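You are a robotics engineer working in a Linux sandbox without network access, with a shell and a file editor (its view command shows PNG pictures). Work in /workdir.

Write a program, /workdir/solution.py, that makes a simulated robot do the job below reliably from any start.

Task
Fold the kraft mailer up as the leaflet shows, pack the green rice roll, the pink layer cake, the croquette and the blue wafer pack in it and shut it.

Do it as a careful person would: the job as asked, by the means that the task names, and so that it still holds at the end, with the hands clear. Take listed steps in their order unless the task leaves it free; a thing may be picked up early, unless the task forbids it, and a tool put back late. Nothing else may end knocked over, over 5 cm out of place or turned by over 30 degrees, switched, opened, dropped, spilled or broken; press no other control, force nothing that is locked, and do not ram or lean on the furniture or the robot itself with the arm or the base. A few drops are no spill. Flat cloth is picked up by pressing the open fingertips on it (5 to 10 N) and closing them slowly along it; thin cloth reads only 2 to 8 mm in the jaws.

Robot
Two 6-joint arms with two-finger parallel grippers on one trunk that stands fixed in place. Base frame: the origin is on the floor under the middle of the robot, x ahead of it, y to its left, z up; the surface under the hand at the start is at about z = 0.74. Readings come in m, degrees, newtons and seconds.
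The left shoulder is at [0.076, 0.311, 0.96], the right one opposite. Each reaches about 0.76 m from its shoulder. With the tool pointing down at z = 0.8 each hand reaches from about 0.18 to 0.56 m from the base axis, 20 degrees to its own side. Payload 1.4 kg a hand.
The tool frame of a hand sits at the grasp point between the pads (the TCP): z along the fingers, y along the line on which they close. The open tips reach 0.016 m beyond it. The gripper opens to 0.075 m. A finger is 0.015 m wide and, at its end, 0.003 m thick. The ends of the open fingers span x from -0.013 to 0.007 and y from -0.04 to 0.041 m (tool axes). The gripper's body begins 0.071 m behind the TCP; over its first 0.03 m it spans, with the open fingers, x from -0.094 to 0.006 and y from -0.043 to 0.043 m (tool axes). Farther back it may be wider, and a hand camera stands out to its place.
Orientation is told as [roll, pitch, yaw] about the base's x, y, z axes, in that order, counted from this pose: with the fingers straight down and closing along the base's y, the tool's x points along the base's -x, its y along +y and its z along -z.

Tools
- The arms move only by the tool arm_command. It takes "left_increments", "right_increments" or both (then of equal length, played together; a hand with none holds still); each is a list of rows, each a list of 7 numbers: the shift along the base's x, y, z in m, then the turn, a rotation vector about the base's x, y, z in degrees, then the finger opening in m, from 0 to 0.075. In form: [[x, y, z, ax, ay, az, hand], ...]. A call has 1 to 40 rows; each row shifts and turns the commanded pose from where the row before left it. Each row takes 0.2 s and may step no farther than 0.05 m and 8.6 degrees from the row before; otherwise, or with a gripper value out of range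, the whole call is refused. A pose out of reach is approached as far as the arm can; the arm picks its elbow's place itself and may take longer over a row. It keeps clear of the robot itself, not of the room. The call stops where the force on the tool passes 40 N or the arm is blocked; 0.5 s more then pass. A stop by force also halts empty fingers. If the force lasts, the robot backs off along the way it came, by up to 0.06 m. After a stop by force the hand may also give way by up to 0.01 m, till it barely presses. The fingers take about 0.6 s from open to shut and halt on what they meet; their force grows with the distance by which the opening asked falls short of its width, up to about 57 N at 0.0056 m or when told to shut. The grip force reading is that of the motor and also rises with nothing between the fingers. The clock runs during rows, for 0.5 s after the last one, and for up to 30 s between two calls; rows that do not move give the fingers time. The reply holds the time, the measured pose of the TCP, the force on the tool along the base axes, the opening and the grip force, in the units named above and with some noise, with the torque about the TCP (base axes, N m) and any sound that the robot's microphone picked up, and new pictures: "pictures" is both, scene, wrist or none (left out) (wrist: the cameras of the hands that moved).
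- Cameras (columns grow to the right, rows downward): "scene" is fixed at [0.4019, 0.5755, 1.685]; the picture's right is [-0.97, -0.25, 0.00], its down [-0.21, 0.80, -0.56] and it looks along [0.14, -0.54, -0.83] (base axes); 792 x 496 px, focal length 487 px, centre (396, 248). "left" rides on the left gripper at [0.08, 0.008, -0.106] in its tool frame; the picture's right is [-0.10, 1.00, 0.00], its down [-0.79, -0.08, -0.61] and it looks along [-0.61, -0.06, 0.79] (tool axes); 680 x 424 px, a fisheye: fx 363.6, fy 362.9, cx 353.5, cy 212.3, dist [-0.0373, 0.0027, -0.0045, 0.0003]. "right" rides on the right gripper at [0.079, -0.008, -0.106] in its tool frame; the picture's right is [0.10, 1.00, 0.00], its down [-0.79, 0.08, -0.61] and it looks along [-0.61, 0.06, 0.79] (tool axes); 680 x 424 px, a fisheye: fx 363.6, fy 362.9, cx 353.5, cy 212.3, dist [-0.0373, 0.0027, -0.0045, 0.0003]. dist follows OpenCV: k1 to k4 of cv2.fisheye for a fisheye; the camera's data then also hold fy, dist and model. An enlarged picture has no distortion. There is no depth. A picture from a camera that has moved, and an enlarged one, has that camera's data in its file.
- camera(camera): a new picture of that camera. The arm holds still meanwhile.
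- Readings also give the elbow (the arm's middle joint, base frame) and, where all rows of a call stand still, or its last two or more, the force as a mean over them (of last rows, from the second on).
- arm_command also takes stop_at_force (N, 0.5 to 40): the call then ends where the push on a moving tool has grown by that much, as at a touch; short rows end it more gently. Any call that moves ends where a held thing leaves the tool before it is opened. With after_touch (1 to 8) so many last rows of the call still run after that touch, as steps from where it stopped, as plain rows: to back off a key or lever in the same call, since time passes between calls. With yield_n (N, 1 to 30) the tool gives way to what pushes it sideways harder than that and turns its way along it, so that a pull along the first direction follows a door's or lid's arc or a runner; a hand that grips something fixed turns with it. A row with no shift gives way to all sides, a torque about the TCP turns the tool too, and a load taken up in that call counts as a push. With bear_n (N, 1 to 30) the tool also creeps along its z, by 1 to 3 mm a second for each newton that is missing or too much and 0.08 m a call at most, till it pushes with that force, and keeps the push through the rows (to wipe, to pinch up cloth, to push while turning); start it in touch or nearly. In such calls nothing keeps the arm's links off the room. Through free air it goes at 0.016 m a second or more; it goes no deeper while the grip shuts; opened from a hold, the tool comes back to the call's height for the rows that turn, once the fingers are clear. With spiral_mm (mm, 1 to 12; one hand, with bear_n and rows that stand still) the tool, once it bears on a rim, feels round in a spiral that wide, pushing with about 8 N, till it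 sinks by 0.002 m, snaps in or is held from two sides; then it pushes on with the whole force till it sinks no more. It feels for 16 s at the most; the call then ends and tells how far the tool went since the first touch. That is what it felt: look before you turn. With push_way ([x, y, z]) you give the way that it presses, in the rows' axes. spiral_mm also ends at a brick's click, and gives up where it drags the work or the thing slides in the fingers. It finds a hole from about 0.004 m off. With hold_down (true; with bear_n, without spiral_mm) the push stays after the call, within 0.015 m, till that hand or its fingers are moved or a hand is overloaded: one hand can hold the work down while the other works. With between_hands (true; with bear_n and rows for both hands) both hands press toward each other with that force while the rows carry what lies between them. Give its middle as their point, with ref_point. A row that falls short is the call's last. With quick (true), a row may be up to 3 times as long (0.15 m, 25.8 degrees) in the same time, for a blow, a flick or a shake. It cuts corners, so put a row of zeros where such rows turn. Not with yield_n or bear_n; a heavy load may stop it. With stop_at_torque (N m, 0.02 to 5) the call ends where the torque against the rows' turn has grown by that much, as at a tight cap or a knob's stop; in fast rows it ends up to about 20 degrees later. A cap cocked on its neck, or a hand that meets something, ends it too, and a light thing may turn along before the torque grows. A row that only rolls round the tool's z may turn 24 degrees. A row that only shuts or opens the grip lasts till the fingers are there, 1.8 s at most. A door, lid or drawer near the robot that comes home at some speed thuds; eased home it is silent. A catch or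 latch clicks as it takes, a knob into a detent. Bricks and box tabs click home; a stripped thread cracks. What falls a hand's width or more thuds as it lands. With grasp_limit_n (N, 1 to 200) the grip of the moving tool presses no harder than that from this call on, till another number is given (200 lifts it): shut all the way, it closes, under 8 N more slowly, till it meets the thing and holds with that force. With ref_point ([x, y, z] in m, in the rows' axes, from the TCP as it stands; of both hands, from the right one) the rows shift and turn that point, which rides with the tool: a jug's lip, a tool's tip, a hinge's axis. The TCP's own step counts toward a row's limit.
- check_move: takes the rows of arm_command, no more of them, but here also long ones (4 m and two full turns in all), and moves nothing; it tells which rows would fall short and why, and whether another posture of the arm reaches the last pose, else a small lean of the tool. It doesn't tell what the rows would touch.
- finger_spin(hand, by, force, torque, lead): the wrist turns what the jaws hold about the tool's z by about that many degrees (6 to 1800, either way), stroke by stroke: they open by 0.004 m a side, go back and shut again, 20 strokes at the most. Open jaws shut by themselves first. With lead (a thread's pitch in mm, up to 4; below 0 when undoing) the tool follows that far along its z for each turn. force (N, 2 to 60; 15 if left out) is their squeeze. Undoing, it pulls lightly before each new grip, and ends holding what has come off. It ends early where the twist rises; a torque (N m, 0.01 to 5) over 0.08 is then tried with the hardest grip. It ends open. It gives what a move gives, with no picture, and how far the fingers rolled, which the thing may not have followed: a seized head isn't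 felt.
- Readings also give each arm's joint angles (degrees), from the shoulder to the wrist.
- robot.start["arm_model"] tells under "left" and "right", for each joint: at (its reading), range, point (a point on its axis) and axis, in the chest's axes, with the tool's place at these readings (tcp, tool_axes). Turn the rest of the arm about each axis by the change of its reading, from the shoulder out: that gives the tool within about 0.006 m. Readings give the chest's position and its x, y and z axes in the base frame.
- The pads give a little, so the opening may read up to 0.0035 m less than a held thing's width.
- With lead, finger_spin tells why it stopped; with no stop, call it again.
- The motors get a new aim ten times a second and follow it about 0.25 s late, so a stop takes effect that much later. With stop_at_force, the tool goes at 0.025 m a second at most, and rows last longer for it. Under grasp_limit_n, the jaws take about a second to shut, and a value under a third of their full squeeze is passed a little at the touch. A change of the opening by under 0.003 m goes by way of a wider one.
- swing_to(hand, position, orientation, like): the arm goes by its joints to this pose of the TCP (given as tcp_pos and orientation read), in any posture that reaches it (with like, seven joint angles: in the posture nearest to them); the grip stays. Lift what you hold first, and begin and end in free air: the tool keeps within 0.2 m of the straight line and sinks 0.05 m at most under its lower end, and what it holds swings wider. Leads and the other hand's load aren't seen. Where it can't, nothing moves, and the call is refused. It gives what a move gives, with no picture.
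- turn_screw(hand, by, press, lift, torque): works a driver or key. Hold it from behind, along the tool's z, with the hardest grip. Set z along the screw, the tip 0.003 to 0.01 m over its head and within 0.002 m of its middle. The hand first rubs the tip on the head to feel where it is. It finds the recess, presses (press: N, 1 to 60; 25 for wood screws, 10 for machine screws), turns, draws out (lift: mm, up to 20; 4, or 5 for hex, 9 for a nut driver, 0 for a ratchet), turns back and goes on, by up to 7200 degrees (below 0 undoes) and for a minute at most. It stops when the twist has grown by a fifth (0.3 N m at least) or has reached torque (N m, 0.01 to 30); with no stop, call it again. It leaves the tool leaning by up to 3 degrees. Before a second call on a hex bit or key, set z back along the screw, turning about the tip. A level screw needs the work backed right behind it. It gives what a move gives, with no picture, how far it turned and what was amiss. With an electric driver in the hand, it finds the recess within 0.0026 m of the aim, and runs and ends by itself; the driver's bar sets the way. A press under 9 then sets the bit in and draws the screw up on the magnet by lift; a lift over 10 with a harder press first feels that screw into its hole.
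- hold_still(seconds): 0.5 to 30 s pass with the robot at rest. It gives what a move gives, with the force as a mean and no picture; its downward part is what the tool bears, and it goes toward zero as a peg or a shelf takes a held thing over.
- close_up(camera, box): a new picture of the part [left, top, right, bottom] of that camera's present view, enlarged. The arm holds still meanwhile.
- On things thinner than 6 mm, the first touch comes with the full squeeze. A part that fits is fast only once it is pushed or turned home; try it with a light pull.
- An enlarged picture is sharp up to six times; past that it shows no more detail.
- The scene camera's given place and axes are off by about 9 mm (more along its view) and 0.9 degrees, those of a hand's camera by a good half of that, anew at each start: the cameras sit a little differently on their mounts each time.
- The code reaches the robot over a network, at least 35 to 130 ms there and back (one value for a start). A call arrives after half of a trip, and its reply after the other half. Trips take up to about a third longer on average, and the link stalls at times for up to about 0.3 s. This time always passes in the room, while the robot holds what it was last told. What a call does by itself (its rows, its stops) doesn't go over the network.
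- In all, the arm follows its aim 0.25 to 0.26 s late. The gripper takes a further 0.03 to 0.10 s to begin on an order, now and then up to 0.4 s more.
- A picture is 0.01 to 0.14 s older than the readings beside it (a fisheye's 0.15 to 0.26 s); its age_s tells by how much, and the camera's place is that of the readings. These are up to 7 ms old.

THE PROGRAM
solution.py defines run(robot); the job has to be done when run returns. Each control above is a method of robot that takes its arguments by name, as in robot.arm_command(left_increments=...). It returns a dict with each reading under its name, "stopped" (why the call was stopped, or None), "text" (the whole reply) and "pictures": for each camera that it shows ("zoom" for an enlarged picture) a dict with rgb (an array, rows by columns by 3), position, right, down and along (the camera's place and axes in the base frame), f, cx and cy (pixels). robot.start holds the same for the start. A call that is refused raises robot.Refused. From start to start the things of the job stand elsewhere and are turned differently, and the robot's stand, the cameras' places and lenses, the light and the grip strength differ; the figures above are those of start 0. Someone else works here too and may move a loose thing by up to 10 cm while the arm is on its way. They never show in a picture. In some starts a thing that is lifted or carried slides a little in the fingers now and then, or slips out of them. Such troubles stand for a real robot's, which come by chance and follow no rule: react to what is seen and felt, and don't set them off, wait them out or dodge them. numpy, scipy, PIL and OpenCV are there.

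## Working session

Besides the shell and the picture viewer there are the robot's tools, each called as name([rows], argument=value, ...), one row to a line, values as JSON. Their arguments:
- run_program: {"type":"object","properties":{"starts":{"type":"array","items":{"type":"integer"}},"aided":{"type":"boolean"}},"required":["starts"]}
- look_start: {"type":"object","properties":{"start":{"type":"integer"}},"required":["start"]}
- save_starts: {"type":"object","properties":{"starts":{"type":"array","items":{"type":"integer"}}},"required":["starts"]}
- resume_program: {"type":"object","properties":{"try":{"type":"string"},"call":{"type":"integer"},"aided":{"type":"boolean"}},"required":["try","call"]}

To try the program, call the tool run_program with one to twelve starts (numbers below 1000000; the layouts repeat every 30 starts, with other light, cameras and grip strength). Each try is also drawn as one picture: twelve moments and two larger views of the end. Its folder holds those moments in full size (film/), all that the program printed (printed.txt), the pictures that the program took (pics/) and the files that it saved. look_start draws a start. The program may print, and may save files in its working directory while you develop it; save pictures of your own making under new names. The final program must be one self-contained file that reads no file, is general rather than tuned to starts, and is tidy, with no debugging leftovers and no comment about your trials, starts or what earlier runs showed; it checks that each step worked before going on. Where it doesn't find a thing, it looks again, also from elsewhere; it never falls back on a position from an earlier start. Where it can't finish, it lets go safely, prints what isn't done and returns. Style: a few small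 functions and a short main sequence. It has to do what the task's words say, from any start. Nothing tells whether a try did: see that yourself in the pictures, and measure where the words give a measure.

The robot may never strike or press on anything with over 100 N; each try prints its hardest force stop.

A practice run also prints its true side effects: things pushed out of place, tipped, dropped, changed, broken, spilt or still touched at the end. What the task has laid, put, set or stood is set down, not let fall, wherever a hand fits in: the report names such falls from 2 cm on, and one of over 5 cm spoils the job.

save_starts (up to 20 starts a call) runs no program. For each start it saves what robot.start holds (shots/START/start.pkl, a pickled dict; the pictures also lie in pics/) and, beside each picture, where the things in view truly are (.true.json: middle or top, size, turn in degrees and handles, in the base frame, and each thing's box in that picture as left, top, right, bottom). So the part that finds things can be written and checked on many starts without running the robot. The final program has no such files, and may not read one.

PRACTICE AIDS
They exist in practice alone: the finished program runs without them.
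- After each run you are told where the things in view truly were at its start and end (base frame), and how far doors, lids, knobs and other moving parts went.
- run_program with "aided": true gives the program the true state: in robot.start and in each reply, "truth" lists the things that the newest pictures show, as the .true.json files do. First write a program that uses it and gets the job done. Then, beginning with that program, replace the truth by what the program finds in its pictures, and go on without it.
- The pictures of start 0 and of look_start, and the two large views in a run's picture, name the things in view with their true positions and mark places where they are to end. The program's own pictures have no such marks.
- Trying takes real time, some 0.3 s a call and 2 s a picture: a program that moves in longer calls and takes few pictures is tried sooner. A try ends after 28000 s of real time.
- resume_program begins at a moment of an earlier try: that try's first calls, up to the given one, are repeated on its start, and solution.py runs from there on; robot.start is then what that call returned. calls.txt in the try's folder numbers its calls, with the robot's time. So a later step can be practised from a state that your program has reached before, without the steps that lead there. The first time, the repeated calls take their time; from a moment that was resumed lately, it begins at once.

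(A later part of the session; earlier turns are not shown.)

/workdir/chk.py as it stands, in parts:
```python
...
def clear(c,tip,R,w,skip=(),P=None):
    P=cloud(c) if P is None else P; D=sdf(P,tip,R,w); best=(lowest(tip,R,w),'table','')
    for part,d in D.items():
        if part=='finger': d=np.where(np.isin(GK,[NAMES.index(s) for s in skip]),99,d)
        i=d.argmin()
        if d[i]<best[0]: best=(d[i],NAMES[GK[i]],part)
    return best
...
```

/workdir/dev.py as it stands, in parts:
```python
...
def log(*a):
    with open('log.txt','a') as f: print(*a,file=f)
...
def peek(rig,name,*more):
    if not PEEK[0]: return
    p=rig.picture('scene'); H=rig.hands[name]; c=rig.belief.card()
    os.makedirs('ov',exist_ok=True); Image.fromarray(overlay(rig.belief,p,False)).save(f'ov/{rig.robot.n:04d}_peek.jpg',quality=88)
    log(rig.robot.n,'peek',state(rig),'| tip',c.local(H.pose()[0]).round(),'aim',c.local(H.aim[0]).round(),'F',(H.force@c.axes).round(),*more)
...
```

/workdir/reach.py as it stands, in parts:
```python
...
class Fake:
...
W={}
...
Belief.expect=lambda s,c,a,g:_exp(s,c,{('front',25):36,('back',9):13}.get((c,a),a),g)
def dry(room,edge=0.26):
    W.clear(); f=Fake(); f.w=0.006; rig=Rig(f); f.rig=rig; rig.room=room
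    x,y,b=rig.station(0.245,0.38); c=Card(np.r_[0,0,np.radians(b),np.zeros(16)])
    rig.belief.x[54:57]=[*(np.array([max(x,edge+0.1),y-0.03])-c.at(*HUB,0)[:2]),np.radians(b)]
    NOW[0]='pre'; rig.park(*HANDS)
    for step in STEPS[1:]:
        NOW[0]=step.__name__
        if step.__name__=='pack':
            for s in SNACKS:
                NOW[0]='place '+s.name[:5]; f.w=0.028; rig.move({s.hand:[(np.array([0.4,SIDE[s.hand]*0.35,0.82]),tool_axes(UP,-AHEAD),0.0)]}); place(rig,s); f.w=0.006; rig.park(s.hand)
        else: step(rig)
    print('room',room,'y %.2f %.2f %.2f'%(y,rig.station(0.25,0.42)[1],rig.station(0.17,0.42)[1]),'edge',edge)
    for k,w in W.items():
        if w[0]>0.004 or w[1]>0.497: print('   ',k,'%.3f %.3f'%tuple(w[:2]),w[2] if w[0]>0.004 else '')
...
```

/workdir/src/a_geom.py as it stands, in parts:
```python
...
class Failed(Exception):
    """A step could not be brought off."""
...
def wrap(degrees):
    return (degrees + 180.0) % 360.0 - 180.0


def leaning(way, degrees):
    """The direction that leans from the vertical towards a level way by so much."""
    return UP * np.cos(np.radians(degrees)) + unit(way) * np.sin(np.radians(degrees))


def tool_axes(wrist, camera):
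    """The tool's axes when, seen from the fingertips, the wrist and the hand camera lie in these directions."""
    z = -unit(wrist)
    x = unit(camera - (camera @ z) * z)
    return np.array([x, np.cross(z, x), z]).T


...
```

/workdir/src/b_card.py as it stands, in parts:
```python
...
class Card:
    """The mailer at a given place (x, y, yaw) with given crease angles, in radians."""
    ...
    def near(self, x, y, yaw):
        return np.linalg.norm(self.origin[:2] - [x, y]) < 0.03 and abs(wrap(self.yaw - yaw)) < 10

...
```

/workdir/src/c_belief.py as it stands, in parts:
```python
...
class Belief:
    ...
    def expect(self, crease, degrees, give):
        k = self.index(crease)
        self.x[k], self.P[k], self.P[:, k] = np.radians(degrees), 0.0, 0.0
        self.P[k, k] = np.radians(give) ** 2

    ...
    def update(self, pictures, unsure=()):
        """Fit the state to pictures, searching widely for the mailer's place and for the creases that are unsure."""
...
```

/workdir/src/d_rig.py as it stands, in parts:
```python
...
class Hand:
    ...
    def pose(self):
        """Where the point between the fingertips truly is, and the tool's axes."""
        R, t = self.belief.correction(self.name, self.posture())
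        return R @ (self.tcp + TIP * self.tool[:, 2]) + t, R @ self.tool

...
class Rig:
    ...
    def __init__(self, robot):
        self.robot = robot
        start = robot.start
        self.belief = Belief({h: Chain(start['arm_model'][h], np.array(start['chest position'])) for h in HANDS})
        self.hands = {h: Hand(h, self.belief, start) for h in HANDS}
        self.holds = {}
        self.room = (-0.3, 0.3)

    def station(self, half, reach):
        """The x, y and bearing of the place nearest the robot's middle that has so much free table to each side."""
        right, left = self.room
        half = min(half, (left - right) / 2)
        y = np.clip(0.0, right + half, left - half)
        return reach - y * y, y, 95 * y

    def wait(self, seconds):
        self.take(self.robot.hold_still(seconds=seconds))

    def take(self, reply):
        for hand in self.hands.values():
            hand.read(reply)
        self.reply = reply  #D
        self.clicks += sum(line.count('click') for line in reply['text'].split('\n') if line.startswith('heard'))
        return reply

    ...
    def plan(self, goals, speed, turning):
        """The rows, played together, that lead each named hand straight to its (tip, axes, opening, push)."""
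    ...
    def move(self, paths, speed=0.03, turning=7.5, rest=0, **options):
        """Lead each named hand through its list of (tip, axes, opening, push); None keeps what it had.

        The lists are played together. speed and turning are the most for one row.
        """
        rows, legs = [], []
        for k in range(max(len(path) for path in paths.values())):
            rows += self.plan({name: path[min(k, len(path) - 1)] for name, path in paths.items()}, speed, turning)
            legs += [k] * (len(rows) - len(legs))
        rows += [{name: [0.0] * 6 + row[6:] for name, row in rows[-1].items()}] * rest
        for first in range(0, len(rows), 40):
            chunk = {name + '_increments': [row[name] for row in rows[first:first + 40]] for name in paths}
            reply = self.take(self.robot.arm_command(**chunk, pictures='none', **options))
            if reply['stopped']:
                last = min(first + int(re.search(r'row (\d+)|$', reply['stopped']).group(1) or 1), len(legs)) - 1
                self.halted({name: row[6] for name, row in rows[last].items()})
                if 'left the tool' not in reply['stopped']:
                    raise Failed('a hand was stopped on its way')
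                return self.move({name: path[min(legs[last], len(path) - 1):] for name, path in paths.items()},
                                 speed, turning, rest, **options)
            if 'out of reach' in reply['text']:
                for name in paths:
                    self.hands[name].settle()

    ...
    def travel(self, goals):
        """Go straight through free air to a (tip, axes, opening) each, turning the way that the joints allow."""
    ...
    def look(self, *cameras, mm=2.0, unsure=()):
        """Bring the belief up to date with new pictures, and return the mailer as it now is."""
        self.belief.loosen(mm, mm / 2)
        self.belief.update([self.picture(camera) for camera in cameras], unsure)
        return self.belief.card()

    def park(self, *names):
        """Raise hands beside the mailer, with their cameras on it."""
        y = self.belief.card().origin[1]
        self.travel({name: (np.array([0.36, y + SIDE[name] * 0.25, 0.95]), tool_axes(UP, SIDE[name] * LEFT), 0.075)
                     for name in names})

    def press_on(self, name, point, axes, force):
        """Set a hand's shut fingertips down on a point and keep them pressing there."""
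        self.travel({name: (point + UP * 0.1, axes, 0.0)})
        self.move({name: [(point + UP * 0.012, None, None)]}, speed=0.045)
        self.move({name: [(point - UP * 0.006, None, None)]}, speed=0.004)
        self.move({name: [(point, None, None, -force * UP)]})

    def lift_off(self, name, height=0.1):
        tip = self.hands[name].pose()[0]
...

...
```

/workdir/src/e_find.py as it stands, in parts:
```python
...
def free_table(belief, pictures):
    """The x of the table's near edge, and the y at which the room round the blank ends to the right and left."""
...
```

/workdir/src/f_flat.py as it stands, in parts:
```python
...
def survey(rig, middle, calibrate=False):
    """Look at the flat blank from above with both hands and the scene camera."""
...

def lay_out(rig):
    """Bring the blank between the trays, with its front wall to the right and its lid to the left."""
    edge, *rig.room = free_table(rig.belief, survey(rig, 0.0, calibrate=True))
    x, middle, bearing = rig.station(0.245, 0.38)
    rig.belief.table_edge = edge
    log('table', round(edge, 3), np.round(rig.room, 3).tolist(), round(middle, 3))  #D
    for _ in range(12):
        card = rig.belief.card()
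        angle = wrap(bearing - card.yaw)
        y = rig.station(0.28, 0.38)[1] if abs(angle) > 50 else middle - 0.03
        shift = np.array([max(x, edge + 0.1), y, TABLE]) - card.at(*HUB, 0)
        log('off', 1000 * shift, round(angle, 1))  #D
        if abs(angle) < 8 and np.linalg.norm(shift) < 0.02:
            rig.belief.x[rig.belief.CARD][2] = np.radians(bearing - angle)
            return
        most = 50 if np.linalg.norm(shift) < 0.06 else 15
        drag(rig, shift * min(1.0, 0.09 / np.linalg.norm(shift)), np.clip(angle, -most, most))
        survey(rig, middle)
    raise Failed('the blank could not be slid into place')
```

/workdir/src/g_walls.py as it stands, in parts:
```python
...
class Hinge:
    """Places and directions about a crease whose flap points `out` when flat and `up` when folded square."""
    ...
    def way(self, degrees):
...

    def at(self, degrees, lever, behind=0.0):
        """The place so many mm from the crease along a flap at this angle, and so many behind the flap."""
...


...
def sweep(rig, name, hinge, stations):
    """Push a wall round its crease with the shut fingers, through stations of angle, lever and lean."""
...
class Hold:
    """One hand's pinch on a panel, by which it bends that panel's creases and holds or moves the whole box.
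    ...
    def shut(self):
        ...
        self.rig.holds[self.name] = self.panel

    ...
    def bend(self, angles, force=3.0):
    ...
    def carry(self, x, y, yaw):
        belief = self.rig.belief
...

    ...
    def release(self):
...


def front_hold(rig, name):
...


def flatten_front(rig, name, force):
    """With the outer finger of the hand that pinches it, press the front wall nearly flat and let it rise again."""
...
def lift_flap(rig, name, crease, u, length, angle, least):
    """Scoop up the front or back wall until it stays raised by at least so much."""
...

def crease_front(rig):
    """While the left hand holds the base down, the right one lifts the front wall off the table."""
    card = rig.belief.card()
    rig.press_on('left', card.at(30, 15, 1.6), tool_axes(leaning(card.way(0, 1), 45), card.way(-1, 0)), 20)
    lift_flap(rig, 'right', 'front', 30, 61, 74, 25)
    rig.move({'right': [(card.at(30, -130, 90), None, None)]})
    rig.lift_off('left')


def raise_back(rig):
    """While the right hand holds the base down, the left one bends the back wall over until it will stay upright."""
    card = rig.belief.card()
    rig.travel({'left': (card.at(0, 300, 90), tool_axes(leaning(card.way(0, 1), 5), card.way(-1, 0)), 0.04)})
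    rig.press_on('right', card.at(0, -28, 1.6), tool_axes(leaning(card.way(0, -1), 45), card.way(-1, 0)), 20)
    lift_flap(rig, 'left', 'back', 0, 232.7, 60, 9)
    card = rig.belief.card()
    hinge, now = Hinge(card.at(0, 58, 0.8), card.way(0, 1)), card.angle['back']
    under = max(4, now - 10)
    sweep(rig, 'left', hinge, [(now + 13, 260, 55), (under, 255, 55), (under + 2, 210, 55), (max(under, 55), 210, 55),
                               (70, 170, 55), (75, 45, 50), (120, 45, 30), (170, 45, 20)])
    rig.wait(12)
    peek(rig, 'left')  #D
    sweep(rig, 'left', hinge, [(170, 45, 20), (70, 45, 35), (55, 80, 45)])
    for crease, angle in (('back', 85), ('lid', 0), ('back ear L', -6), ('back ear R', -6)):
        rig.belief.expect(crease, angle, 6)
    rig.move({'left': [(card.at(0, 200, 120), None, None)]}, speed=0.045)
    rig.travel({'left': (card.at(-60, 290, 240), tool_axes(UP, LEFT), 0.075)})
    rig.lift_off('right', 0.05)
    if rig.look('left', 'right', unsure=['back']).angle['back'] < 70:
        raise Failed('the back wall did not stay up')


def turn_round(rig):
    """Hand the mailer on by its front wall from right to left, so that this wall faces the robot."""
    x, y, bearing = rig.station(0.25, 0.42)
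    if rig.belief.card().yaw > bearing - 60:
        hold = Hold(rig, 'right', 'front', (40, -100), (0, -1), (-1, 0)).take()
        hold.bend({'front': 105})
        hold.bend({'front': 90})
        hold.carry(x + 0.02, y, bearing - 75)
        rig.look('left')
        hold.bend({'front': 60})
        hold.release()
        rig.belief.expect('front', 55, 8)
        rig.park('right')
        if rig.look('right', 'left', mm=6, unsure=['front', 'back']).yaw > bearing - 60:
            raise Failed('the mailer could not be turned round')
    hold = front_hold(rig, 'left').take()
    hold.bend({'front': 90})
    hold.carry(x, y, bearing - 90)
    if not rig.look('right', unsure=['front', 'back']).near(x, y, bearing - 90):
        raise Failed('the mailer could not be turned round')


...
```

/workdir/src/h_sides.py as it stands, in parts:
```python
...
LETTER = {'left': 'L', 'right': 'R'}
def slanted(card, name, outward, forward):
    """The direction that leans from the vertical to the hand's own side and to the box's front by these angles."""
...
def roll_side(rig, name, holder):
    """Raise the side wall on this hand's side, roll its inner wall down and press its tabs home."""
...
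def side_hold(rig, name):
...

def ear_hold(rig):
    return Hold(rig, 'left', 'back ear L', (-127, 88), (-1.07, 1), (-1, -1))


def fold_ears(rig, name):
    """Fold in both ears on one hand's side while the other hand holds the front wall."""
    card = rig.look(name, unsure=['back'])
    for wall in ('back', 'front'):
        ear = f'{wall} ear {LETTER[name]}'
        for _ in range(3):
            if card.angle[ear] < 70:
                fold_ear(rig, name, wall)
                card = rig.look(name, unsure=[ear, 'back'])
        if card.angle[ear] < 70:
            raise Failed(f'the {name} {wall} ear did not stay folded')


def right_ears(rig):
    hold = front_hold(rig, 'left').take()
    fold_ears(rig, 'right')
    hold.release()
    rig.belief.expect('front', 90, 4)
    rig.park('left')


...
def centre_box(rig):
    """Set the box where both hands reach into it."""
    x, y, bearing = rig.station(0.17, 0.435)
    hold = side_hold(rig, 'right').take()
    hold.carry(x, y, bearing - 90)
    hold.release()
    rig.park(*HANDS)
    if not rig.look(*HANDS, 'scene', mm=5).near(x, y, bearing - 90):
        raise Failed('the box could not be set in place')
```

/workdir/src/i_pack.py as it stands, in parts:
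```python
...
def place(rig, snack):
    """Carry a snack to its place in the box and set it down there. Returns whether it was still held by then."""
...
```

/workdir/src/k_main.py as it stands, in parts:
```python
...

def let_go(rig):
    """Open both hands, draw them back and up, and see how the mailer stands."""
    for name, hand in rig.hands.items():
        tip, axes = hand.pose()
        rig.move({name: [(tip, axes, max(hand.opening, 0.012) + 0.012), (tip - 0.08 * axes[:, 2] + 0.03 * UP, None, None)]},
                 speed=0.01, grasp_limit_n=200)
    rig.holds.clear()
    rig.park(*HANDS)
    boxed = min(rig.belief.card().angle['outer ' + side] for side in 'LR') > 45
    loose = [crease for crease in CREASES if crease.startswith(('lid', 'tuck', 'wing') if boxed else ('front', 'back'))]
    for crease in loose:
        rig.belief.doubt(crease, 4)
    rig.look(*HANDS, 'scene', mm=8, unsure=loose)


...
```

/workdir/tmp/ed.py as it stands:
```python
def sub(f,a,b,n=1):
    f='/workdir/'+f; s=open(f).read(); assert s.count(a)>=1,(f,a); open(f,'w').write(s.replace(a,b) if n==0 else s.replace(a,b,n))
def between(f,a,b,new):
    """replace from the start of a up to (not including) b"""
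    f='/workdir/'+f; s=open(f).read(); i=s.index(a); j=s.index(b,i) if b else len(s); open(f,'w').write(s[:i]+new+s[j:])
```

```bash
cd /workdir; python3 - <<'EOF'
import sys; sys.path.insert(0,'tmp')
from ed import *
f='src/d_rig.py'
sub(f,'''        self.room = (-0.3, 0.3)
''','''        self.room = (-0.3, 0.3)
        self.lid_hand, self.front_hand = HANDS
''')
sub(f,'''        rows, legs = [], []
        for k in range(max(len(path) for path in paths.values())):
            rows += self.plan({name: path[min(k, len(path) - 1)] for name, path in paths.items()}, speed, turning)
            legs += [k] * (len(rows) - len(legs))
''','''        rows, legs, before = [], [], {name: dict(vars(self.hands[name])) for name in paths}
        try:
            for k in range(max(len(path) for path in paths.values())):
                rows += self.plan({name: path[min(k, len(path) - 1)] for name, path in paths.items()}, speed, turning)
                legs += [k] * (len(rows) - len(legs))
        except Failed:
            for name in paths:
                vars(self.hands[name]).update(before[name])
            raise
''')
f='src/f_flat.py'
between(f,"def lay_out","        most = ",'''def lay_out(rig):
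    """Bring the blank between the trays, with its front wall towards one hand and its lid towards the other."""
    edge, *rig.room = free_table(rig.belief, survey(rig, 0.0, calibrate=True))
    rig.belief.table_edge = edge
    x, middle, bearing = rig.station(0.245, 0.38)
    side = 1 if middle + 0.03 * rig.belief.card().axes[0, 0] > 0 else -1
    rig.lid_hand, rig.front_hand = HANDS[::side]
    yaw = bearing - 90 + 90 * side
    log('table', round(edge, 3), np.round(rig.room, 3).tolist(), round(middle, 3), side)  #D
    for _ in range(12):
        card = rig.belief.card()
        angle = wrap(yaw - card.yaw)
        y = rig.station(0.28, 0.38)[1] if abs(angle) > 50 else middle - 0.03 * side
        shift = np.array([max(x, edge + 0.1), y, TABLE]) - card.at(*HUB, 0)
        log('off', 1000 * shift, round(angle, 1))  #D
        if abs(angle) < 8 and np.linalg.norm(shift) < 0.02:
            return
''')
f='src/g_walls.py'
between(f,"def crease_front",None,'''def crease_front(rig):
    """While one hand holds the base down, the other lifts the front wall off the table."""
    card, name, holder, side = rig.belief.card(), rig.front_hand, rig.lid_hand, SIDE[rig.lid_hand]
    rig.press_on(holder, card.at(30 * side, 15, 1.6), tool_axes(leaning(card.way(0, 1), 45), card.way(-side, 0)), 20)
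    lift_flap(rig, name, 'front', 30 * side, 61, 74, 25)
    rig.move({name: [(card.at(30 * side, -130, 90), None, None)]})
    rig.lift_off(holder)


def raise_back(rig):
    """While one hand holds the base down, the other bends the back wall over until it will stay upright."""
    card, name, holder, side = rig.belief.card(), rig.lid_hand, rig.front_hand, SIDE[rig.lid_hand]
    rig.travel({name: (card.at(0, 300, 90), tool_axes(leaning(card.way(0, 1), 5), card.way(-side, 0)), 0.04)})
    rig.press_on(holder, card.at(0, -28, 1.6), tool_axes(leaning(card.way(0, -1), 45), card.way(-side, 0)), 20)
    lift_flap(rig, name, 'back', 0, 232.7, 60, 9)
    card = rig.belief.card()
    hinge, now = Hinge(card.at(0, 58, 0.8), card.way(0, 1)), card.angle['back']
    under = max(4, now - 10)
    sweep(rig, name, hinge, [(now + 13, 260, 55), (under, 255, 55), (under + 2, 210, 55), (max(under, 55), 210, 55),
                             (70, 170, 55), (75, 45, 50), (120, 45, 30), (170, 45, 20)])
    rig.wait(12)
    peek(rig, name)  #D
    sweep(rig, name, hinge, [(170, 45, 20), (70, 45, 35), (55, 80, 45)])
    for crease, angle in (('back', 85), ('lid', 0), ('back ear L', -6), ('back ear R', -6)):
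        rig.belief.expect(crease, angle, 6)
    rig.move({name: [(card.at(0, 200, 120), None, None)]}, speed=0.045)
    rig.travel({name: (card.at(-60 * side, 290, 240), tool_axes(UP, side * LEFT), 0.075)})
    rig.lift_off(holder, 0.05)
    if rig.look(*HANDS, unsure=['back']).angle['back'] < 70:
        raise Failed('the back wall did not stay up')


def turn_round(rig):
    """Hand the mailer on by its front wall from one hand to the other, so that this wall faces the robot."""
    first, second, side = rig.front_hand, rig.lid_hand, SIDE[rig.lid_hand]
    x, y, bearing = rig.station(0.25, 0.42)
    yaw = bearing - 90
    if abs(wrap(rig.belief.card().yaw - yaw)) > TUNE[0] + 15:
        hold = Hold(rig, first, 'front', (40 * side, -100), (TUNE[1] * side, -1), (-side, 0)).take()
        hold.bend({'front': 105})
        hold.bend({'front': 90})
        hold.carry(x + TUNE[2], y, yaw + TUNE[0] * side)
        rig.look(second)
        hold.bend({'front': 60})
        hold.release()
        rig.belief.expect('front', 55, 8)
        rig.park(first)
        if abs(wrap(rig.look(*HANDS, mm=6, unsure=['front', 'back']).yaw - yaw)) > TUNE[0] + 15:
            raise Failed('the mailer could not be turned round')
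    hold = front_hold(rig, second).take()
    hold.bend({'front': 90})
    hold.carry(x, y, yaw)
    if not rig.look(first, unsure=['front', 'back']).near(x, y, yaw):
        raise Failed('the mailer could not be turned round')


def raise_front(rig):
    """Bend the front wall so far that it stands upright by itself, and take hold of it again."""
    name, holder, side = rig.lid_hand, rig.front_hand, SIDE[rig.lid_hand]
    hold = front_hold(rig, name).take()
    hold.bend({'front': 90})
    card = rig.belief.card()
    rig.press_on(holder, card.at(118 * side, 12, 1.6), tool_axes(slanted(card, holder, 35, 10), card.way(side, 0)), 15)
    for force in (15, 19, 23):
        flatten_front(rig, name, force)
        card = rig.look(name)
        rig.move({name: [(*hold.pose(card), 0.04)]})
        hold.shut()
        hold.bend({'front': 90})
        if card.angle['front'] > 86:
            break
    rig.lift_off(holder)
    rig.park(holder)
    if card.angle['front'] < 80:
        raise Failed('the front wall did not stay up')
TUNE = [15, 0, 0.02]  #D
''')
f='src/h_sides.py'
between(f,"def ear_hold","def fold_ears",'''def ear_hold(rig, name):
    u = -SIDE[name]
    return Hold(rig, name, 'back ear ' + LETTER[name], (u * 127, 88), (u * 1.07, 1), (u, -1))


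''')
between(f,"def right_ears","    hold.carry(x, y",'''def first_ears(rig):
    hold = front_hold(rig, rig.lid_hand).take()
    fold_ears(rig, rig.front_hand)
    hold.release()
    rig.belief.expect('front', 90, 4)
    rig.park(hold.name)


def second_ears(rig):
    rig.look(*HANDS)
    front_hold(rig, rig.front_hand).take().bend({'front': 90})
    fold_ears(rig, rig.lid_hand)


def first_side(rig):
    """While one hand holds the back wall upright by its ear, the other rolls its side wall."""
    name = rig.front_hand
    front = front_hold(rig, name).take()
    hold = ear_hold(rig, rig.lid_hand).take()
    hold.bend({'back': 90, hold.panel: 90}, force=8)
    front.release()
    rig.belief.expect('front', 90, 4)
    rig.park(name)
    if rig.look(name, unsure=['back']).angle['back'] < 82:
        raise Failed('the back wall could not be held upright')
    roll_side(rig, name, hold)
    hold.release()
    rig.belief.expect('back', 89, 2)
    rig.park(hold.name)


def second_side(rig):
    """While one hand holds the finished side wall, the other rolls its own."""
    name, hold = rig.lid_hand, side_hold(rig, rig.front_hand).take()
    rig.look(name)
    roll_side(rig, name, hold)
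    side_hold(rig, name).release()
    rig.park(name)


def centre_box(rig):
    """Set the box where both hands reach into it."""
    x, y, bearing = rig.station(0.17, 0.435)
    hold = side_hold(rig, rig.front_hand).take()
''')
between('src/k_main.py',"STEPS = ","\n\ndef let_go","""STEPS = (lay_out, crease_front, raise_back, turn_round, raise_front, first_ears, second_ears, first_side, second_side,
         centre_box, pack, right_wing, left_wing, tuck_in, shut_lid)
""")
f='reach.py'
between(f,"    x,y,b=rig.station","    NOW[0]='pre'","""    x,y,b=rig.station(0.245,0.38); side=1 if y>-0.031 else -1; rig.lid_hand,rig.front_hand=HANDS[::side]; b+=90*side-90; c=Card(np.r_[0,0,np.radians(b),np.zeros(16)])
    rig.belief.x[54:57]=[*(np.array([max(x,edge+0.1),y-0.03*side])-c.at(*HUB,0)[:2]),np.radians(b)]
""")
sub(f,"def dry(room,edge=0.26):","def dry(room,edge=0.26,last=None):")
sub(f,"        else: step(rig)\n","        else:\n            try: step(rig)\n            except Failed as e: print(step.__name__,e); break\n        if step.__name__==last: break\n")
EOF
python3 reach.py "[(-0.42,0.086),(-0.4,0.135),(-0.4,0.17),(-0.17,0.31),(-0.36,0.215,0.312)]"
```

```text
turn_round the left hand cannot reach where it is needed
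room (-0.42, 0.086) y -0.16 -0.16 -0.08 edge 0.26
    ('turn_round', 'l') 0.065 0.516 [43, 87, 15, 88, 98, 28]
room (-0.4, 0.135) y -0.11 -0.11 -0.04 edge 0.26
    ('turn_round', 'l') 0.014 0.516 [40, 82, 15, 88, 103, 31]
    ('second_ears', 'r') 0.021 0.357 [-18, 18, 127, 18, 48, -118]
    ('tuck_in', 'r') 0.019 0.243 [8, 53, 145, -88, 46, 95]
    ('shut_lid', 'r') 0.019 0.377 [8, 53, 145, -88, 46, 95]
room (-0.4, 0.17) y -0.07 -0.08 0.00 edge 0.26
    ('turn_round', 'l') 0.000 0.498 
    ('second_ears', 'r') 0.006 0.357 [-11, 20, 125, 16, 49, -118]
room (-0.17, 0.31) y 0.07 0.07 0.00 edge 0.26
room (-0.36, 0.215) y -0.03 -0.04 0.00 edge 0.312
```

```bash
cd /workdir; cat > /tmp/a.py <<'EOF'
import sys; sys.path.insert(0,'/workdir')
from reach import *
for t in ([15,0,0.02],[25,0,0],[25,0.3,0],[30,0,-0.01],[20,0.3,-0.01]):
    dev.TUNE[:]=t; print(t)
    for room in ((-0.42,0.086),(-0.25,0.22,0.312)): dry(room[:2],room[2] if room[2:] else 0.26,'turn_round')
EOF
python3 /tmp/a.py | grep -v '^room'
cat > /tmp/b.py <<'EOF'
import sys; sys.path.insert(0,'/workdir')
from reach import *
def lid(x,y,b):
    W.clear(); f=Fake(); f.w=0.006; rig=Rig(f); f.rig=rig
    rig.belief.x[54:57]=[x,y,np.radians(b-90)]
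    for c in CREASES:
        if not c.startswith(('lid','tuck','wing')): rig.belief.expect(c,90,1)
    NOW[0]='pre'; rig.park(*HANDS)
    try:
        for s in SNACKS:
            NOW[0]='place '+s.name[:5]; f.w=0.028; rig.move({s.hand:[(np.array([0.4,SIDE[s.hand]*0.35,0.82]),tool_axes(UP,-AHEAD),0.0)]}); place(rig,s); f.w=0.006; rig.park(s.hand)
        for step in STEPS[-4:]: NOW[0]=step.__name__; step(rig)
    except Failed as e: print(NOW[0],e)
    print(x,y,b,[(k[0][-8:]+k[1],'%.3f %.3f'%tuple(w[:2])) for k,w in W.items() if w[0]>0.003 or w[1]>0.497])
for a in eval(sys.argv[1]): lid(*a)
EOF
python3 /tmp/b.py "[(0.435,0,0),(0.45,0,0),(0.42,0,0),(0.435,-0.08,0),(0.45,-0.08,0),(0.45,-0.08,-7),(0.45,-0.08,7),(0.435,-0.05,0),(0.45,-0.05,0)]"
```

```text
[15, 0, 0.02]
turn_round the left hand cannot reach where it is needed
    ('turn_round', 'l') 0.065 0.516 [43, 87, 15, 88, 98, 28]
[25, 0, 0]
turn_round the left hand cannot reach where it is needed
    ('turn_round', 'l') 0.065 0.516 [43, 87, 15, 88, 98, 28]
[25, 0.3, 0]
turn_round the left hand cannot reach where it is needed
    ('turn_round', 'l') 0.013 0.516 [18, 89, 15, 88, 40, -10]
turn_round the right hand cannot reach where it is needed
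[30, 0, -0.01]
turn_round the left hand cannot reach where it is needed
    ('turn_round', 'l') 0.065 0.516 [43, 87, 15, 88, 98, 28]
[20, 0.3, -0.01]
turn_round the left hand cannot reach where it is needed
    ('turn_round', 'l') 0.013 0.516 [18, 89, 15, 88, 40, -10]
turn_round the right hand cannot reach where it is needed
0.435 0 0 [('tuck_inr', '0.010 0.258'), ('shut_lidr', '0.010 0.384')]
0.45 0 0 []
0.42 0 0 [('tuck_inr', '0.026 0.243'), ('shut_lidr', '0.026 0.384')]
0.435 -0.08 0 [('ce pink l', '0.014 0.516'), ('ght_wingr', '0.029 0.487'), ('shut_lidl', '0.000 0.498')]
0.45 -0.08 0 [('ce pink l', '0.040 0.516'), ('ght_wingr', '0.047 0.498'), ('shut_lidl', '0.000 0.509')]
0.45 -0.08 -7 [('ce pink l', '0.038 0.516'), ('ght_wingl', '0.000 0.503'), ('eft_wingl', '0.000 0.499'), ('tuck_inr', '0.022 0.241'), ('shut_lidl', '0.000 0.514'), ('shut_lidr', '0.022 0.373')]
right_wing the right hand cannot reach where it is needed
0.45 -0.08 7 [('ce pink l', '0.042 0.516'), ('ght_wingr', '0.056 0.509')]
0.435 -0.05 0 [('ce pink l', '0.000 0.502'), ('ght_wingr', '0.009 0.477')]
0.45 -0.05 0 [('ce pink l', '0.000 0.513'), ('ght_wingr', '0.018 0.487')]
```

```bash
cd /workdir; python3 - <<'EOF'
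import sys; sys.path.insert(0,'tmp')
from ed import *
sub('src/g_walls.py',"""        hold.bend({'front': 105})
        hold.bend({'front': 90})
""","""        hold.bend({'front': 105})
        hold.bend({'front': TUNE[3]})
""")
sub('src/h_sides.py',"""    x, y, bearing = rig.station(0.17, 0.435)
    hold = side_hold(rig, rig.front_hand).take()
    hold.carry(x, y, bearing - 90)
""","""    place = 0.442, rig.station(0.13, 0.0)[1], -90
    hold = side_hold(rig, rig.front_hand).take()
    hold.carry(*place)
""")
sub('src/h_sides.py',"mm=5).near(x, y, bearing - 90)","mm=5).near(*place)")
EOF
cat > /tmp/a.py <<'EOF'
import sys; sys.path.insert(0,'/workdir')
from reach import *
for t in ([15,0,0.02,75],[20,0,0.0,75],[15,0,0.0,65],[20,0.15,0.0,75]):
    dev.TUNE[:]=t; print(t)
    for room in ((-0.42,0.086),(-0.4,0.135),(-0.25,0.22,0.312),(-0.25,0.22,0.2)): dry(room[:2],room[2] if room[2:] else 0.26,'turn_round')
EOF
python3 /tmp/a.py | cut -c1-100
```

```text
[15, 0, 0.02, 75]
turn_round the left hand cannot reach where it is needed
room (-0.42, 0.086) y -0.16 -0.16 -0.08 edge 0.26
    ('turn_round', 'l') 0.065 0.516 [43, 87, 15, 88, 98, 28]
room (-0.4, 0.135) y -0.11 -0.11 -0.04 edge 0.26
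    ('turn_round', 'l') 0.014 0.516 [40, 82, 15, 88, 103, 31]
room (-0.25, 0.22) y -0.01 -0.01 0.00 edge 0.312
room (-0.25, 0.22) y -0.01 -0.01 0.00 edge 0.2
[20, 0, 0.0, 75]
turn_round the left hand cannot reach where it is needed
room (-0.42, 0.086) y -0.16 -0.16 -0.08 edge 0.26
    ('turn_round', 'l') 0.065 0.516 [43, 87, 15, 88, 98, 28]
room (-0.4, 0.135) y -0.11 -0.11 -0.04 edge 0.26
    ('turn_round', 'l') 0.014 0.516 [40, 82, 15, 88, 103, 31]
room (-0.25, 0.22) y -0.01 -0.01 0.00 edge 0.312
room (-0.25, 0.22) y -0.01 -0.01 0.00 edge 0.2
[15, 0, 0.0, 65]
turn_round the left hand cannot reach where it is needed
room (-0.42, 0.086) y -0.16 -0.16 -0.08 edge 0.26
    ('turn_round', 'l') 0.065 0.516 [43, 87, 15, 88, 98, 28]
room (-0.4, 0.135) y -0.11 -0.11 -0.04 edge 0.26
    ('turn_round', 'l') 0.014 0.516 [40, 82, 15, 88, 103, 31]
room (-0.25, 0.22) y -0.01 -0.01 0.00 edge 0.312
room (-0.25, 0.22) y -0.01 -0.01 0.00 edge 0.2
[20, 0.15, 0.0, 75]
turn_round the left hand cannot reach where it is needed
room (-0.42, 0.086) y -0.16 -0.16 -0.08 edge 0.26
    ('turn_round', 'l') 0.075 0.516 [38, 89, 15, 88, 85, 23]
room (-0.4, 0.135) y -0.11 -0.11 -0.04 edge 0.26
    ('turn_round', 'l') 0.065 0.516 [39, 89, 15, 88, 99, 30]
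room (-0.25, 0.22) y -0.01 -0.01 0.00 edge 0.312
    ('turn_round', 'r') 0.000 0.502 
room (-0.25, 0.22) y -0.01 -0.01 0.00 edge 0.2
```

```bash
cd /workdir; python3 - <<'EOF'
import sys; sys.path.insert(0,'tmp')
from ed import *
sub('src/g_walls.py',"""        hold.bend({'front': 105})
        hold.bend({'front': TUNE[3]})
""","""        hold.bend({'front': 88})
        rig.wait(4)
        hold.bend({'front': TUNE[3]})
""")
EOF
cat > /tmp/a.py <<'EOF'
import sys; sys.path.insert(0,'/workdir')
from reach import *
for t in ([15,0,0.02,88],[15,0,0.02,75],[20,0,0.0,75],[15,0,0.01,68]):
    dev.TUNE[:]=t; print(t)
    for room in ((-0.42,0.086),(-0.4,0.135),(-0.25,0.22,0.312)): dry(room[:2],room[2] if room[2:] else 0.26,'turn_round')
EOF
python3 /tmp/a.py | cut -c1-100
```

```text
[15, 0, 0.02, 88]
room (-0.42, 0.086) y -0.16 -0.16 -0.08 edge 0.26
    ('turn_round', 'l') 0.006 0.516 [39, 80, 15, 85, 88, 24]
room (-0.4, 0.135) y -0.11 -0.11 -0.04 edge 0.26
room (-0.25, 0.22) y -0.01 -0.01 0.00 edge 0.312
[15, 0, 0.02, 75]
room (-0.42, 0.086) y -0.16 -0.16 -0.08 edge 0.26
    ('turn_round', 'l') 0.000 0.516 
room (-0.4, 0.135) y -0.11 -0.11 -0.04 edge 0.26
room (-0.25, 0.22) y -0.01 -0.01 0.00 edge 0.312
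[20, 0, 0.0, 75]
room (-0.42, 0.086) y -0.16 -0.16 -0.08 edge 0.26
    ('turn_round', 'l') 0.000 0.516 
room (-0.4, 0.135) y -0.11 -0.11 -0.04 edge 0.26
room (-0.25, 0.22) y -0.01 -0.01 0.00 edge 0.312
[15, 0, 0.01, 68]
room (-0.42, 0.086) y -0.16 -0.16 -0.08 edge 0.26
    ('turn_round', 'l') 0.000 0.516 
room (-0.4, 0.135) y -0.11 -0.11 -0.04 edge 0.26
room (-0.25, 0.22) y -0.01 -0.01 0.00 edge 0.312
```

```bash
cd /workdir; python3 - <<'EOF'
import sys; sys.path.insert(0,'tmp')
from ed import *
f='src/g_walls.py'
sub(f,"TUNE[0] + 15","30",0); sub(f,"(TUNE[1] * side, -1)","(0, -1)"); sub(f,"TUNE[3]","78"); sub(f,"x + TUNE[2], y, yaw + TUNE[0] * side","x + 0.015, y, yaw + 15 * side"); sub(f,"TUNE = [15, 0, 0.02]  #D\n","")
sub(f,"hold.bend({'front': 60})","hold.bend({'front': 56})"); sub(f,"expect('front', 55, 8)","expect('front', 50, 8)")
EOF
python3 reach.py "[(-0.42,0.086),(-0.3,0.3)]"
```

```text
room (-0.42, 0.086) y -0.16 -0.16 -0.08 edge 0.26
    ('turn_round', 'l') 0.000 0.516 
    ('second_ears', 'r') 0.047 0.361 [-28, 16, 130, 22, 47, -118]
    ('place pink ', 'l') 0.000 0.503 
    ('right_wing', 'r') 0.014 0.483 [-6, 47, 56, 88, 61, -2]
room (-0.3, 0.3) y 0.00 0.00 0.00 edge 0.26
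```

run_program(starts=[0,25,22,29], aided=true)

```text
start 0: the program ran to its end; ended at 165 s after 73 calls; force stops 1, the hardest at 40 N; side effects: order box front is still touched; picture: runs/076_start0/film.png
truly, at the start (base frame, m): kraft mailer middle [0.464, -0.024, 0.741], turned 63.0 degrees; green rice roll middle [0.519, 0.379, 0.754], turned -67.0 degrees; kraft mailer inside top [0.461, -0.022, 0.742], turned 63.0 degrees; pink layer cake middle [0.595, 0.405, 0.754], turned -76.0 degrees; croquette middle [0.605, -0.408, 0.754], turned 52.0 degrees; blue wafer pack middle [0.539, -0.363, 0.753], turned 61.0 degrees; kraft mailer left wall top middle [0.394, -0.163, 0.741], turned to 0.0 degrees (shut 90.0, open 0.0); kraft mailer left inner wall middle [0.379, -0.193, 0.741], turned to 0.0 degrees (shut 90.0, open 0.0); kraft mailer left outer wall middle [0.409, -0.134, 0.741], turned to -0.0 degrees (shut 90.0, open 0.0); kraft mailer left back ear middle [0.335, -0.087, 0.741], turned to 0.0 degrees (shut 90.0, open 0.0); kraft mailer left front ear middle [0.491, -0.166, 0.741], turned to -0.0 degrees (shut 90.0, open 0.0); kraft mailer left lid wing middle [0.257, -0.039, 0.741], turned to 0.0 degrees (shut 90.0, open 0.0); kraft mailer back wall middle [0.385, 0.016, 0.741], turned to -0.0 degrees (shut 90.0, open 0.0); kraft mailer front wall middle [0.544, -0.064, 0.741], turned to 0.0 degrees (shut 90.0, open 0.0); kraft mailer lid middle [0.306, 0.056, 0.741], turned to -0.0 degrees (shut 90.0, open 0.0); snack tray middle [0.557, 0.392, 0.745], turned -71.0 degrees
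truly, at the end (base frame, m): kraft mailer middle [0.44, -0.002, 0.741], turned -76.0 degrees; green rice roll middle [0.519, 0.379, 0.754], turned -67.0 degrees; kraft mailer inside top [0.444, -0.001, 0.742], turned -76.0 degrees; pink layer cake middle [0.595, 0.405, 0.754], turned -76.0 degrees; croquette middle [0.605, -0.408, 0.754], turned 52.0 degrees; blue wafer pack middle [0.539, -0.363, 0.753], turned 61.0 degrees; kraft mailer front wall middle [0.377, -0.018, 0.771], turned to 77.0 degrees (shut 90.0, open 0.0); kraft mailer right front ear middle [0.405, -0.13, 0.77], turned to 0.3 degrees (shut 90.0, open 0.0); kraft mailer right outer wall middle [0.47, -0.121, 0.741], turned to 0.2 degrees (shut 90.0, open 0.0); kraft mailer back wall middle [0.501, 0.013, 0.772], turned to 81.5 degrees (shut 90.0, open 0.0); kraft mailer right wall top middle [0.478, -0.154, 0.741], turned to 0.0 degrees (shut 90.0, open 0.0); kraft mailer left front ear middle [0.349, 0.094, 0.77], turned to 0.0 degrees (shut 90.0, open 0.0); kraft mailer right back ear middle [0.532, -0.097, 0.77], turned to -8.3 degrees (shut 90.0, open 0.0); kraft mailer lid middle [0.514, 0.016, 0.859], turned to -0.2 degrees (shut 90.0, open 0.0); kraft mailer right lid wing middle [0.54, -0.087, 0.86], turned to 0.5 degrees (shut 90.0, open 0.0); kraft mailer right inner wall middle [0.486, -0.186, 0.741], turned to -0.0 degrees (shut 90.0, open 0.0)
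truly, parts that move: kraft mailer left wall top turns from 90 (shut) to 0 (open) degrees: 0 at the start, -0.2 to 0 on the way, -0.2 at the end; kraft mailer left inner wall turns from 90 (shut) to 0 (open) degrees: 0 at the start, -0.1 to 0 on the way, -0.1 at the end; kraft mailer left outer wall turns from 90 (shut) to 0 (open) degrees: -0 at the start, -0 to 0.4 on the way, -0 at the end; kraft mailer left back ear turns from 90 (shut) to 0 (open) degrees: 0 at the start, -20.1 to 1 on the way, -8.3 at the end; kraft mailer left front ear turns from 90 (shut) to 0 (open) degrees: -0 at the start, -0 to 0.1 on the way, 0 at the end; kraft mailer left lid wing turns from 90 (shut) to 0 (open) degrees: 0 at the start, 0 to 0.7 on the way, 0.6 at the end; kraft mailer back wall turns from 90 (shut) to 0 (open) degrees: -0 at the start, -0 to 146.6 on the way, 81.5 at the end; kraft mailer front wall turns from 90 (shut) to 0 (open) degrees: 0 at the start, 0 to 87.3 on the way, 77 at the end
ERROR turn_round , R, push)
           ~~~~~~~~~~^^^^^^^^^^^^^^
  File "/workdir/dev.py", line 142, in _logsteer
    r=_steer(self,*a)
  File "/workdir/src/d_rig.py", line 54, in steer
    raise Failed(f'the {self.name} hand cannot reach where it is needed')
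dev.Failed: the left hand cannot reach where it is needed

start 25: the program ran to its end; ended at 124 s after 60 calls; force stops 0; side effects: none; picture: runs/076_start25/film.png
truly, at the start (base frame, m): kraft mailer middle [0.343, -0.188, 0.741], turned 104.0 degrees; green rice roll middle [0.517, 0.177, 0.754], turned 75.0 degrees; kraft mailer inside top [0.34, -0.189, 0.742], turned 104.0 degrees; pink layer cake middle [0.442, 0.203, 0.754], turned 66.0 degrees; croquette middle [0.345, -0.514, 0.754], turned -125.0 degrees; blue wafer pack middle [0.413, -0.557, 0.753], turned -116.0 degrees; kraft mailer left back ear middle [0.286, -0.32, 0.741], turned to 0.0 degrees (shut 90.0, open 0.0); kraft mailer left inner wall middle [0.389, -0.371, 0.741], turned to 0.0 degrees (shut 90.0, open 0.0); kraft mailer left wall top middle [0.381, -0.339, 0.741], turned to -0.0 degrees (shut 90.0, open 0.0); kraft mailer left outer wall middle [0.373, -0.307, 0.741], turned to -0.0 degrees (shut 90.0, open 0.0); kraft mailer left lid wing middle [0.196, -0.334, 0.741], turned to 0.0 degrees (shut 90.0, open 0.0); snack tray middle [0.379, -0.535, 0.745], turned -122.0 degrees; kraft mailer back wall middle [0.257, -0.209, 0.741], turned to -0.0 degrees (shut 90.0, open 0.0); kraft mailer left front ear middle [0.456, -0.278, 0.741], turned to -0.0 degrees (shut 90.0, open 0.0); kraft mailer lid middle [0.172, -0.23, 0.741], turned to -0.0 degrees (shut 90.0, open 0.0); snack tray middle [0.48, 0.19, 0.745], turned 71.0 degrees
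truly, at the end (base frame, m): kraft mailer middle [0.38, -0.07, 0.757], turned 158.0 degrees; green rice roll middle [0.517, 0.177, 0.754], turned 75.0 degrees; kraft mailer inside top [0.378, -0.074, 0.757], turned 158.0 degrees; pink layer cake middle [0.442, 0.203, 0.754], turned 66.0 degrees; croquette middle [0.345, -0.514, 0.754], turned -125.0 degrees; blue wafer pack middle [0.413, -0.557, 0.753], turned -116.0 degrees; kraft mailer front wall middle [0.407, -0.001, 0.797], turned to 36.1 degrees (shut 90.0, open 0.0); kraft mailer right front ear middle [0.3, 0.041, 0.796], turned to 0.1 degrees (shut 90.0, open 0.0); kraft mailer left front ear middle [0.514, -0.044, 0.797], turned to 0.2 degrees (shut 90.0, open 0.0); kraft mailer right outer wall middle [0.265, -0.025, 0.757], turned to 0.2 degrees (shut 90.0, open 0.0); kraft mailer left outer wall middle [0.494, -0.115, 0.757], turned to 0.2 degrees (shut 90.0, open 0.0); kraft mailer right wall top middle [0.234, -0.013, 0.757], turned to -0.0 degrees (shut 90.0, open 0.0); snack tray middle [0.48, 0.19, 0.745], turned 71.0 degrees; kraft mailer left wall top middle [0.525, -0.127, 0.757], turned to -0.0 degrees (shut 90.0, open 0.0); kraft mailer back wall middle [0.348, -0.151, 0.741], turned to 16.9 degrees (shut 90.0, open 0.0); kraft mailer right inner wall middle [0.204, -0.001, 0.757], turned to 0.0 degrees (shut 90.0, open 0.0)
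truly, parts that move: kraft mailer left back ear turns from 90 (shut) to 0 (open) degrees: 0 at the start, 0 to 0.6 on the way, 0.5 at the end; kraft mailer left inner wall turns from 90 (shut) to 0 (open) degrees: 0 at the start, 0 to 0 on the way, 0 at the end; kraft mailer left wall top turns from 90 (shut) to 0 (open) degrees: -0 at the start, -0 to -0 on the way, -0 at the end; kraft mailer left outer wall turns from 90 (shut) to 0 (open) degrees: -0 at the start, -0 to 0.2 on the way, 0.2 at the end; kraft mailer left lid wing turns from 90 (shut) to 0 (open) degrees: 0 at the start, 0 to 0.8 on the way, 0.7 at the end; kraft mailer back wall turns from 90 (shut) to 0 (open) degrees: -0 at the start, -0 to 53.4 on the way, 16.9 at the end; kraft mailer left front ear turns from 90 (shut) to 0 (open) degrees: -0 at the start, -0 to 0.2 on the way, 0.2 at the end; kraft mailer lid turns from 90 (shut) to 0 (open) degrees: -0 at the start, -0.9 to 10.8 on the way, -0.9 at the end
ERROR raise_back  R, push)
           ~~~~~~~~~~^^^^^^^^^^^^^^
  File "/workdir/dev.py", line 142, in _logsteer
    r=_steer(self,*a)
  File "/workdir/src/d_rig.py", line 54, in steer
    raise Failed(f'the {self.name} hand cannot reach where it is needed')
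dev.Failed: the right hand cannot reach where it is needed

start 22: the program ran to its end; ended at 340 s after 164 calls; force stops 1, the hardest at 40 N; side effects: order box front is still touched; picture: runs/076_start22/film.png
truly, at the start (base frame, m): kraft mailer middle [0.468, 0.099, 0.741], turned -78.0 degrees; green rice roll middle [0.594, 0.393, 0.754], turned -104.0 degrees; kraft mailer inside top [0.472, 0.1, 0.742], turned -78.0 degrees; pink layer cake middle [0.67, 0.368, 0.754], turned -113.0 degrees; croquette middle [0.533, -0.3, 0.754], turned 156.0 degrees; blue wafer pack middle [0.504, -0.375, 0.753], turned 165.0 degrees; snack tray middle [0.519, -0.337, 0.745], turned 159.0 degrees; kraft mailer left inner wall middle [0.43, 0.285, 0.741], turned to 0.0 degrees (shut 90.0, open 0.0); kraft mailer left wall top middle [0.437, 0.253, 0.741], turned to 0.0 degrees (shut 90.0, open 0.0); kraft mailer left front ear middle [0.359, 0.195, 0.741], turned to -0.0 degrees (shut 90.0, open 0.0); kraft mailer left outer wall middle [0.444, 0.22, 0.741], turned to -0.0 degrees (shut 90.0, open 0.0)
truly, at the end (base frame, m): kraft mailer middle [0.439, 0.024, 0.741], turned -72.0 degrees; green rice roll middle [0.594, 0.393, 0.754], turned -104.0 degrees; kraft mailer inside top [0.443, 0.025, 0.742], turned -72.0 degrees; pink layer cake middle [0.67, 0.368, 0.754], turned -113.0 degrees; croquette middle [0.533, -0.3, 0.754], turned 156.0 degrees; blue wafer pack middle [0.504, -0.375, 0.753], turned 165.0 degrees; kraft mailer front wall middle [0.378, 0.004, 0.771], turned to 77.7 degrees (shut 90.0, open 0.0); kraft mailer right front ear middle [0.413, -0.105, 0.77], turned to 0.0 degrees (shut 90.0, open 0.0);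 kraft mailer right outer wall middle [0.476, -0.093, 0.741], turned to 0.2 degrees (shut 90.0, open 0.0); kraft mailer back wall middle [0.498, 0.043, 0.772], turned to 82.9 degrees (shut 90.0, open 0.0); kraft mailer right wall top middle [0.486, -0.125, 0.741], turned to -0.0 degrees (shut 90.0, open 0.0); kraft mailer right back ear middle [0.538, -0.065, 0.769], turned to -13.5 degrees (shut 90.0, open 0.0); kraft mailer left front ear middle [0.343, 0.114, 0.77], turned to 0.2 degrees (shut 90.0, open 0.0); kraft mailer lid middle [0.508, 0.046, 0.859], turned to 0.3 degrees (shut 90.0, open 0.0); kraft mailer right lid wing middle [0.54, -0.056, 0.86], turned to 0.7 degrees (shut 90.0, open 0.0); kraft mailer right inner wall middle [0.496, -0.156, 0.741], turned to 0.0 degrees (shut 90.0, open 0.0)
truly, parts that move: kraft mailer left inner wall turns from 90 (shut) to 0 (open) degrees: 0 at the start, -0.1 to 0 on the way, -0.1 at the end; kraft mailer left wall top turns from 90 (shut) to 0 (open) degrees: 0 at the start, -0.1 to 0 on the way, -0.1 at the end; kraft mailer left front ear turns from 90 (shut) to 0 (open) degrees: -0 at the start, -0 to 0.2 on the way, 0.2 at the end; kraft mailer left outer wall turns from 90 (shut) to 0 (open) degrees: -0 at the start, -0 to 0.1 on the way, 0 at the end; kraft mailer left back ear turns from 90 (shut) to 0 (open) degrees: 0 at the start, -28.2 to 0.7 on the way, -13.5 at the end; kraft mailer front wall turns from 90 (shut) to 0 (open) degrees: 0 at the start, 0 to 86.8 on the way, 77.7 at the end; kraft mailer right inner wall turns from 90 (shut) to 0 (open) degrees: 0 at the start, 0 to 0 on the way, 0 at the end; kraft mailer back wall turns from 90 (shut) to 0 (open) degrees: -0 at the start, -0 to 150.5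 on the way, 82.9 at the end
ERROR turn_round , R, push)
           ~~~~~~~~~~^^^^^^^^^^^^^^
  File "/workdir/dev.py", line 142, in _logsteer
    r=_steer(self,*a)
  File "/workdir/src/d_rig.py", line 54, in steer
    raise Failed(f'the {self.name} hand cannot reach where it is needed')
dev.Failed: the left hand cannot reach where it is needed

start 29: the program ran to its end; ended at 535 s after 276 calls; force stops 0; side effects: none; picture: runs/076_start29/film.png
truly, at the start (base frame, m): kraft mailer middle [0.375, -0.038, 0.741], turned -103.0 degrees; green rice roll middle [0.408, 0.37, 0.754], turned 106.0 degrees; kraft mailer inside top [0.379, -0.039, 0.742], turned -103.0 degrees; pink layer cake middle [0.33, 0.353, 0.754], turned 97.0 degrees; croquette middle [0.596, -0.406, 0.754], turned -125.0 degrees; blue wafer pack middle [0.664, -0.449, 0.753], turned -116.0 degrees; kraft mailer left front ear middle [0.315, 0.093, 0.741], turned to -0.0 degrees (shut 90.0, open 0.0); kraft mailer left wall top middle [0.41, 0.114, 0.741], turned to 0.0 degrees (shut 90.0, open 0.0); kraft mailer left outer wall middle [0.402, 0.082, 0.741], turned to -0.0 degrees (shut 90.0, open 0.0); kraft mailer left inner wall middle [0.417, 0.146, 0.741], turned to 0.0 degrees (shut 90.0, open 0.0); kraft mailer front wall middle [0.289, -0.019, 0.741], turned to 0.0 degrees (shut 90.0, open 0.0); kraft mailer left back ear middle [0.486, 0.055, 0.741], turned to 0.0 degrees (shut 90.0, open 0.0); kraft mailer back wall middle [0.462, -0.058, 0.741], turned to -0.0 degrees (shut 90.0, open 0.0); snack tray middle [0.369, 0.361, 0.745], turned 102.0 degrees; kraft mailer right front ear middle [0.264, -0.131, 0.741], turned to -0.0 degrees (shut 90.0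, open 0.0); kraft mailer right inner wall middle [0.333, -0.223, 0.741], turned to 0.0 degrees (shut 90.0, open 0.0)
truly, at the end (base frame, m): kraft mailer middle [0.457, 0.078, 0.741], turned -74.0 degrees; green rice roll middle [0.408, 0.371, 0.754], turned 106.0 degrees; kraft mailer inside top [0.461, 0.079, 0.742], turned -74.0 degrees; pink layer cake middle [0.33, 0.354, 0.754], turned 97.0 degrees; croquette middle [0.596, -0.406, 0.754], turned -125.0 degrees; blue wafer pack middle [0.664, -0.449, 0.753], turned -116.0 degrees; kraft mailer left lid wing middle [0.487, 0.198, 0.861], turned to 0.5 degrees (shut 90.0, open 0.0); kraft mailer left inner wall middle [0.406, 0.254, 0.766], turned to 0.1 degrees (shut 90.0, open 0.0); snack tray middle [0.369, 0.362, 0.745], turned 102.0 degrees; kraft mailer right front ear middle [0.429, -0.027, 0.78], turned to 83.6 degrees (shut 90.0, open 0.0); kraft mailer left wall top middle [0.414, 0.227, 0.749], turned to 25.5 degrees (shut 90.0, open 0.0); kraft mailer left front ear middle [0.378, 0.148, 0.78], turned to 89.1 degrees (shut 90.0, open 0.0); kraft mailer left outer wall middle [0.423, 0.196, 0.744], turned to 5.8 degrees (shut 90.0, open 0.0); kraft mailer left back ear middle [0.464, 0.176, 0.771], turned to 83.1 degrees (shut 90.0, open 0.0); kraft mailer right lid wing middle [0.548, -0.007, 0.861], turned to 0.6 degrees (shut 90.0, open 0.0); kraft mailer right inner wall middle [0.511, -0.104, 0.742], turned to 0.0 degrees (shut 90.0, open 0.0)
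truly, parts that move: kraft mailer left front ear turns from 90 (shut) to 0 (open) degrees: -0 at the start, -0.2 to 172 on the way, 89.1 at the end; kraft mailer left wall top turns from 90 (shut) to 0 (open) degrees: 0 at the start, -0.1 to 25.5 on the way, 25.5 at the end; kraft mailer left outer wall turns from 90 (shut) to 0 (open) degrees: -0 at the start, -0.8 to 10 on the way, 5.8 at the end; kraft mailer left inner wall turns from 90 (shut) to 0 (open) degrees: 0 at the start, -1.3 to 6.7 on the way, 0.1 at the end; kraft mailer front wall turns from 90 (shut) to 0 (open) degrees: 0 at the start, 0 to 90.4 on the way, 50.7 at the end; kraft mailer left back ear turns from 90 (shut) to 0 (open) degrees: 0 at the start, -27.7 to 163.3 on the way, 83.1 at the end; kraft mailer back wall turns from 90 (shut) to 0 (open) degrees: -0 at the start, -0 to 149.3 on the way, 87.6 at the end; kraft mailer right front ear turns from 90 (shut) to 0 (open) degrees: -0 at the start, -0 to 171 on the way, 83.6 at the end
FAILED first_side the fingers did not catch the left wall
```

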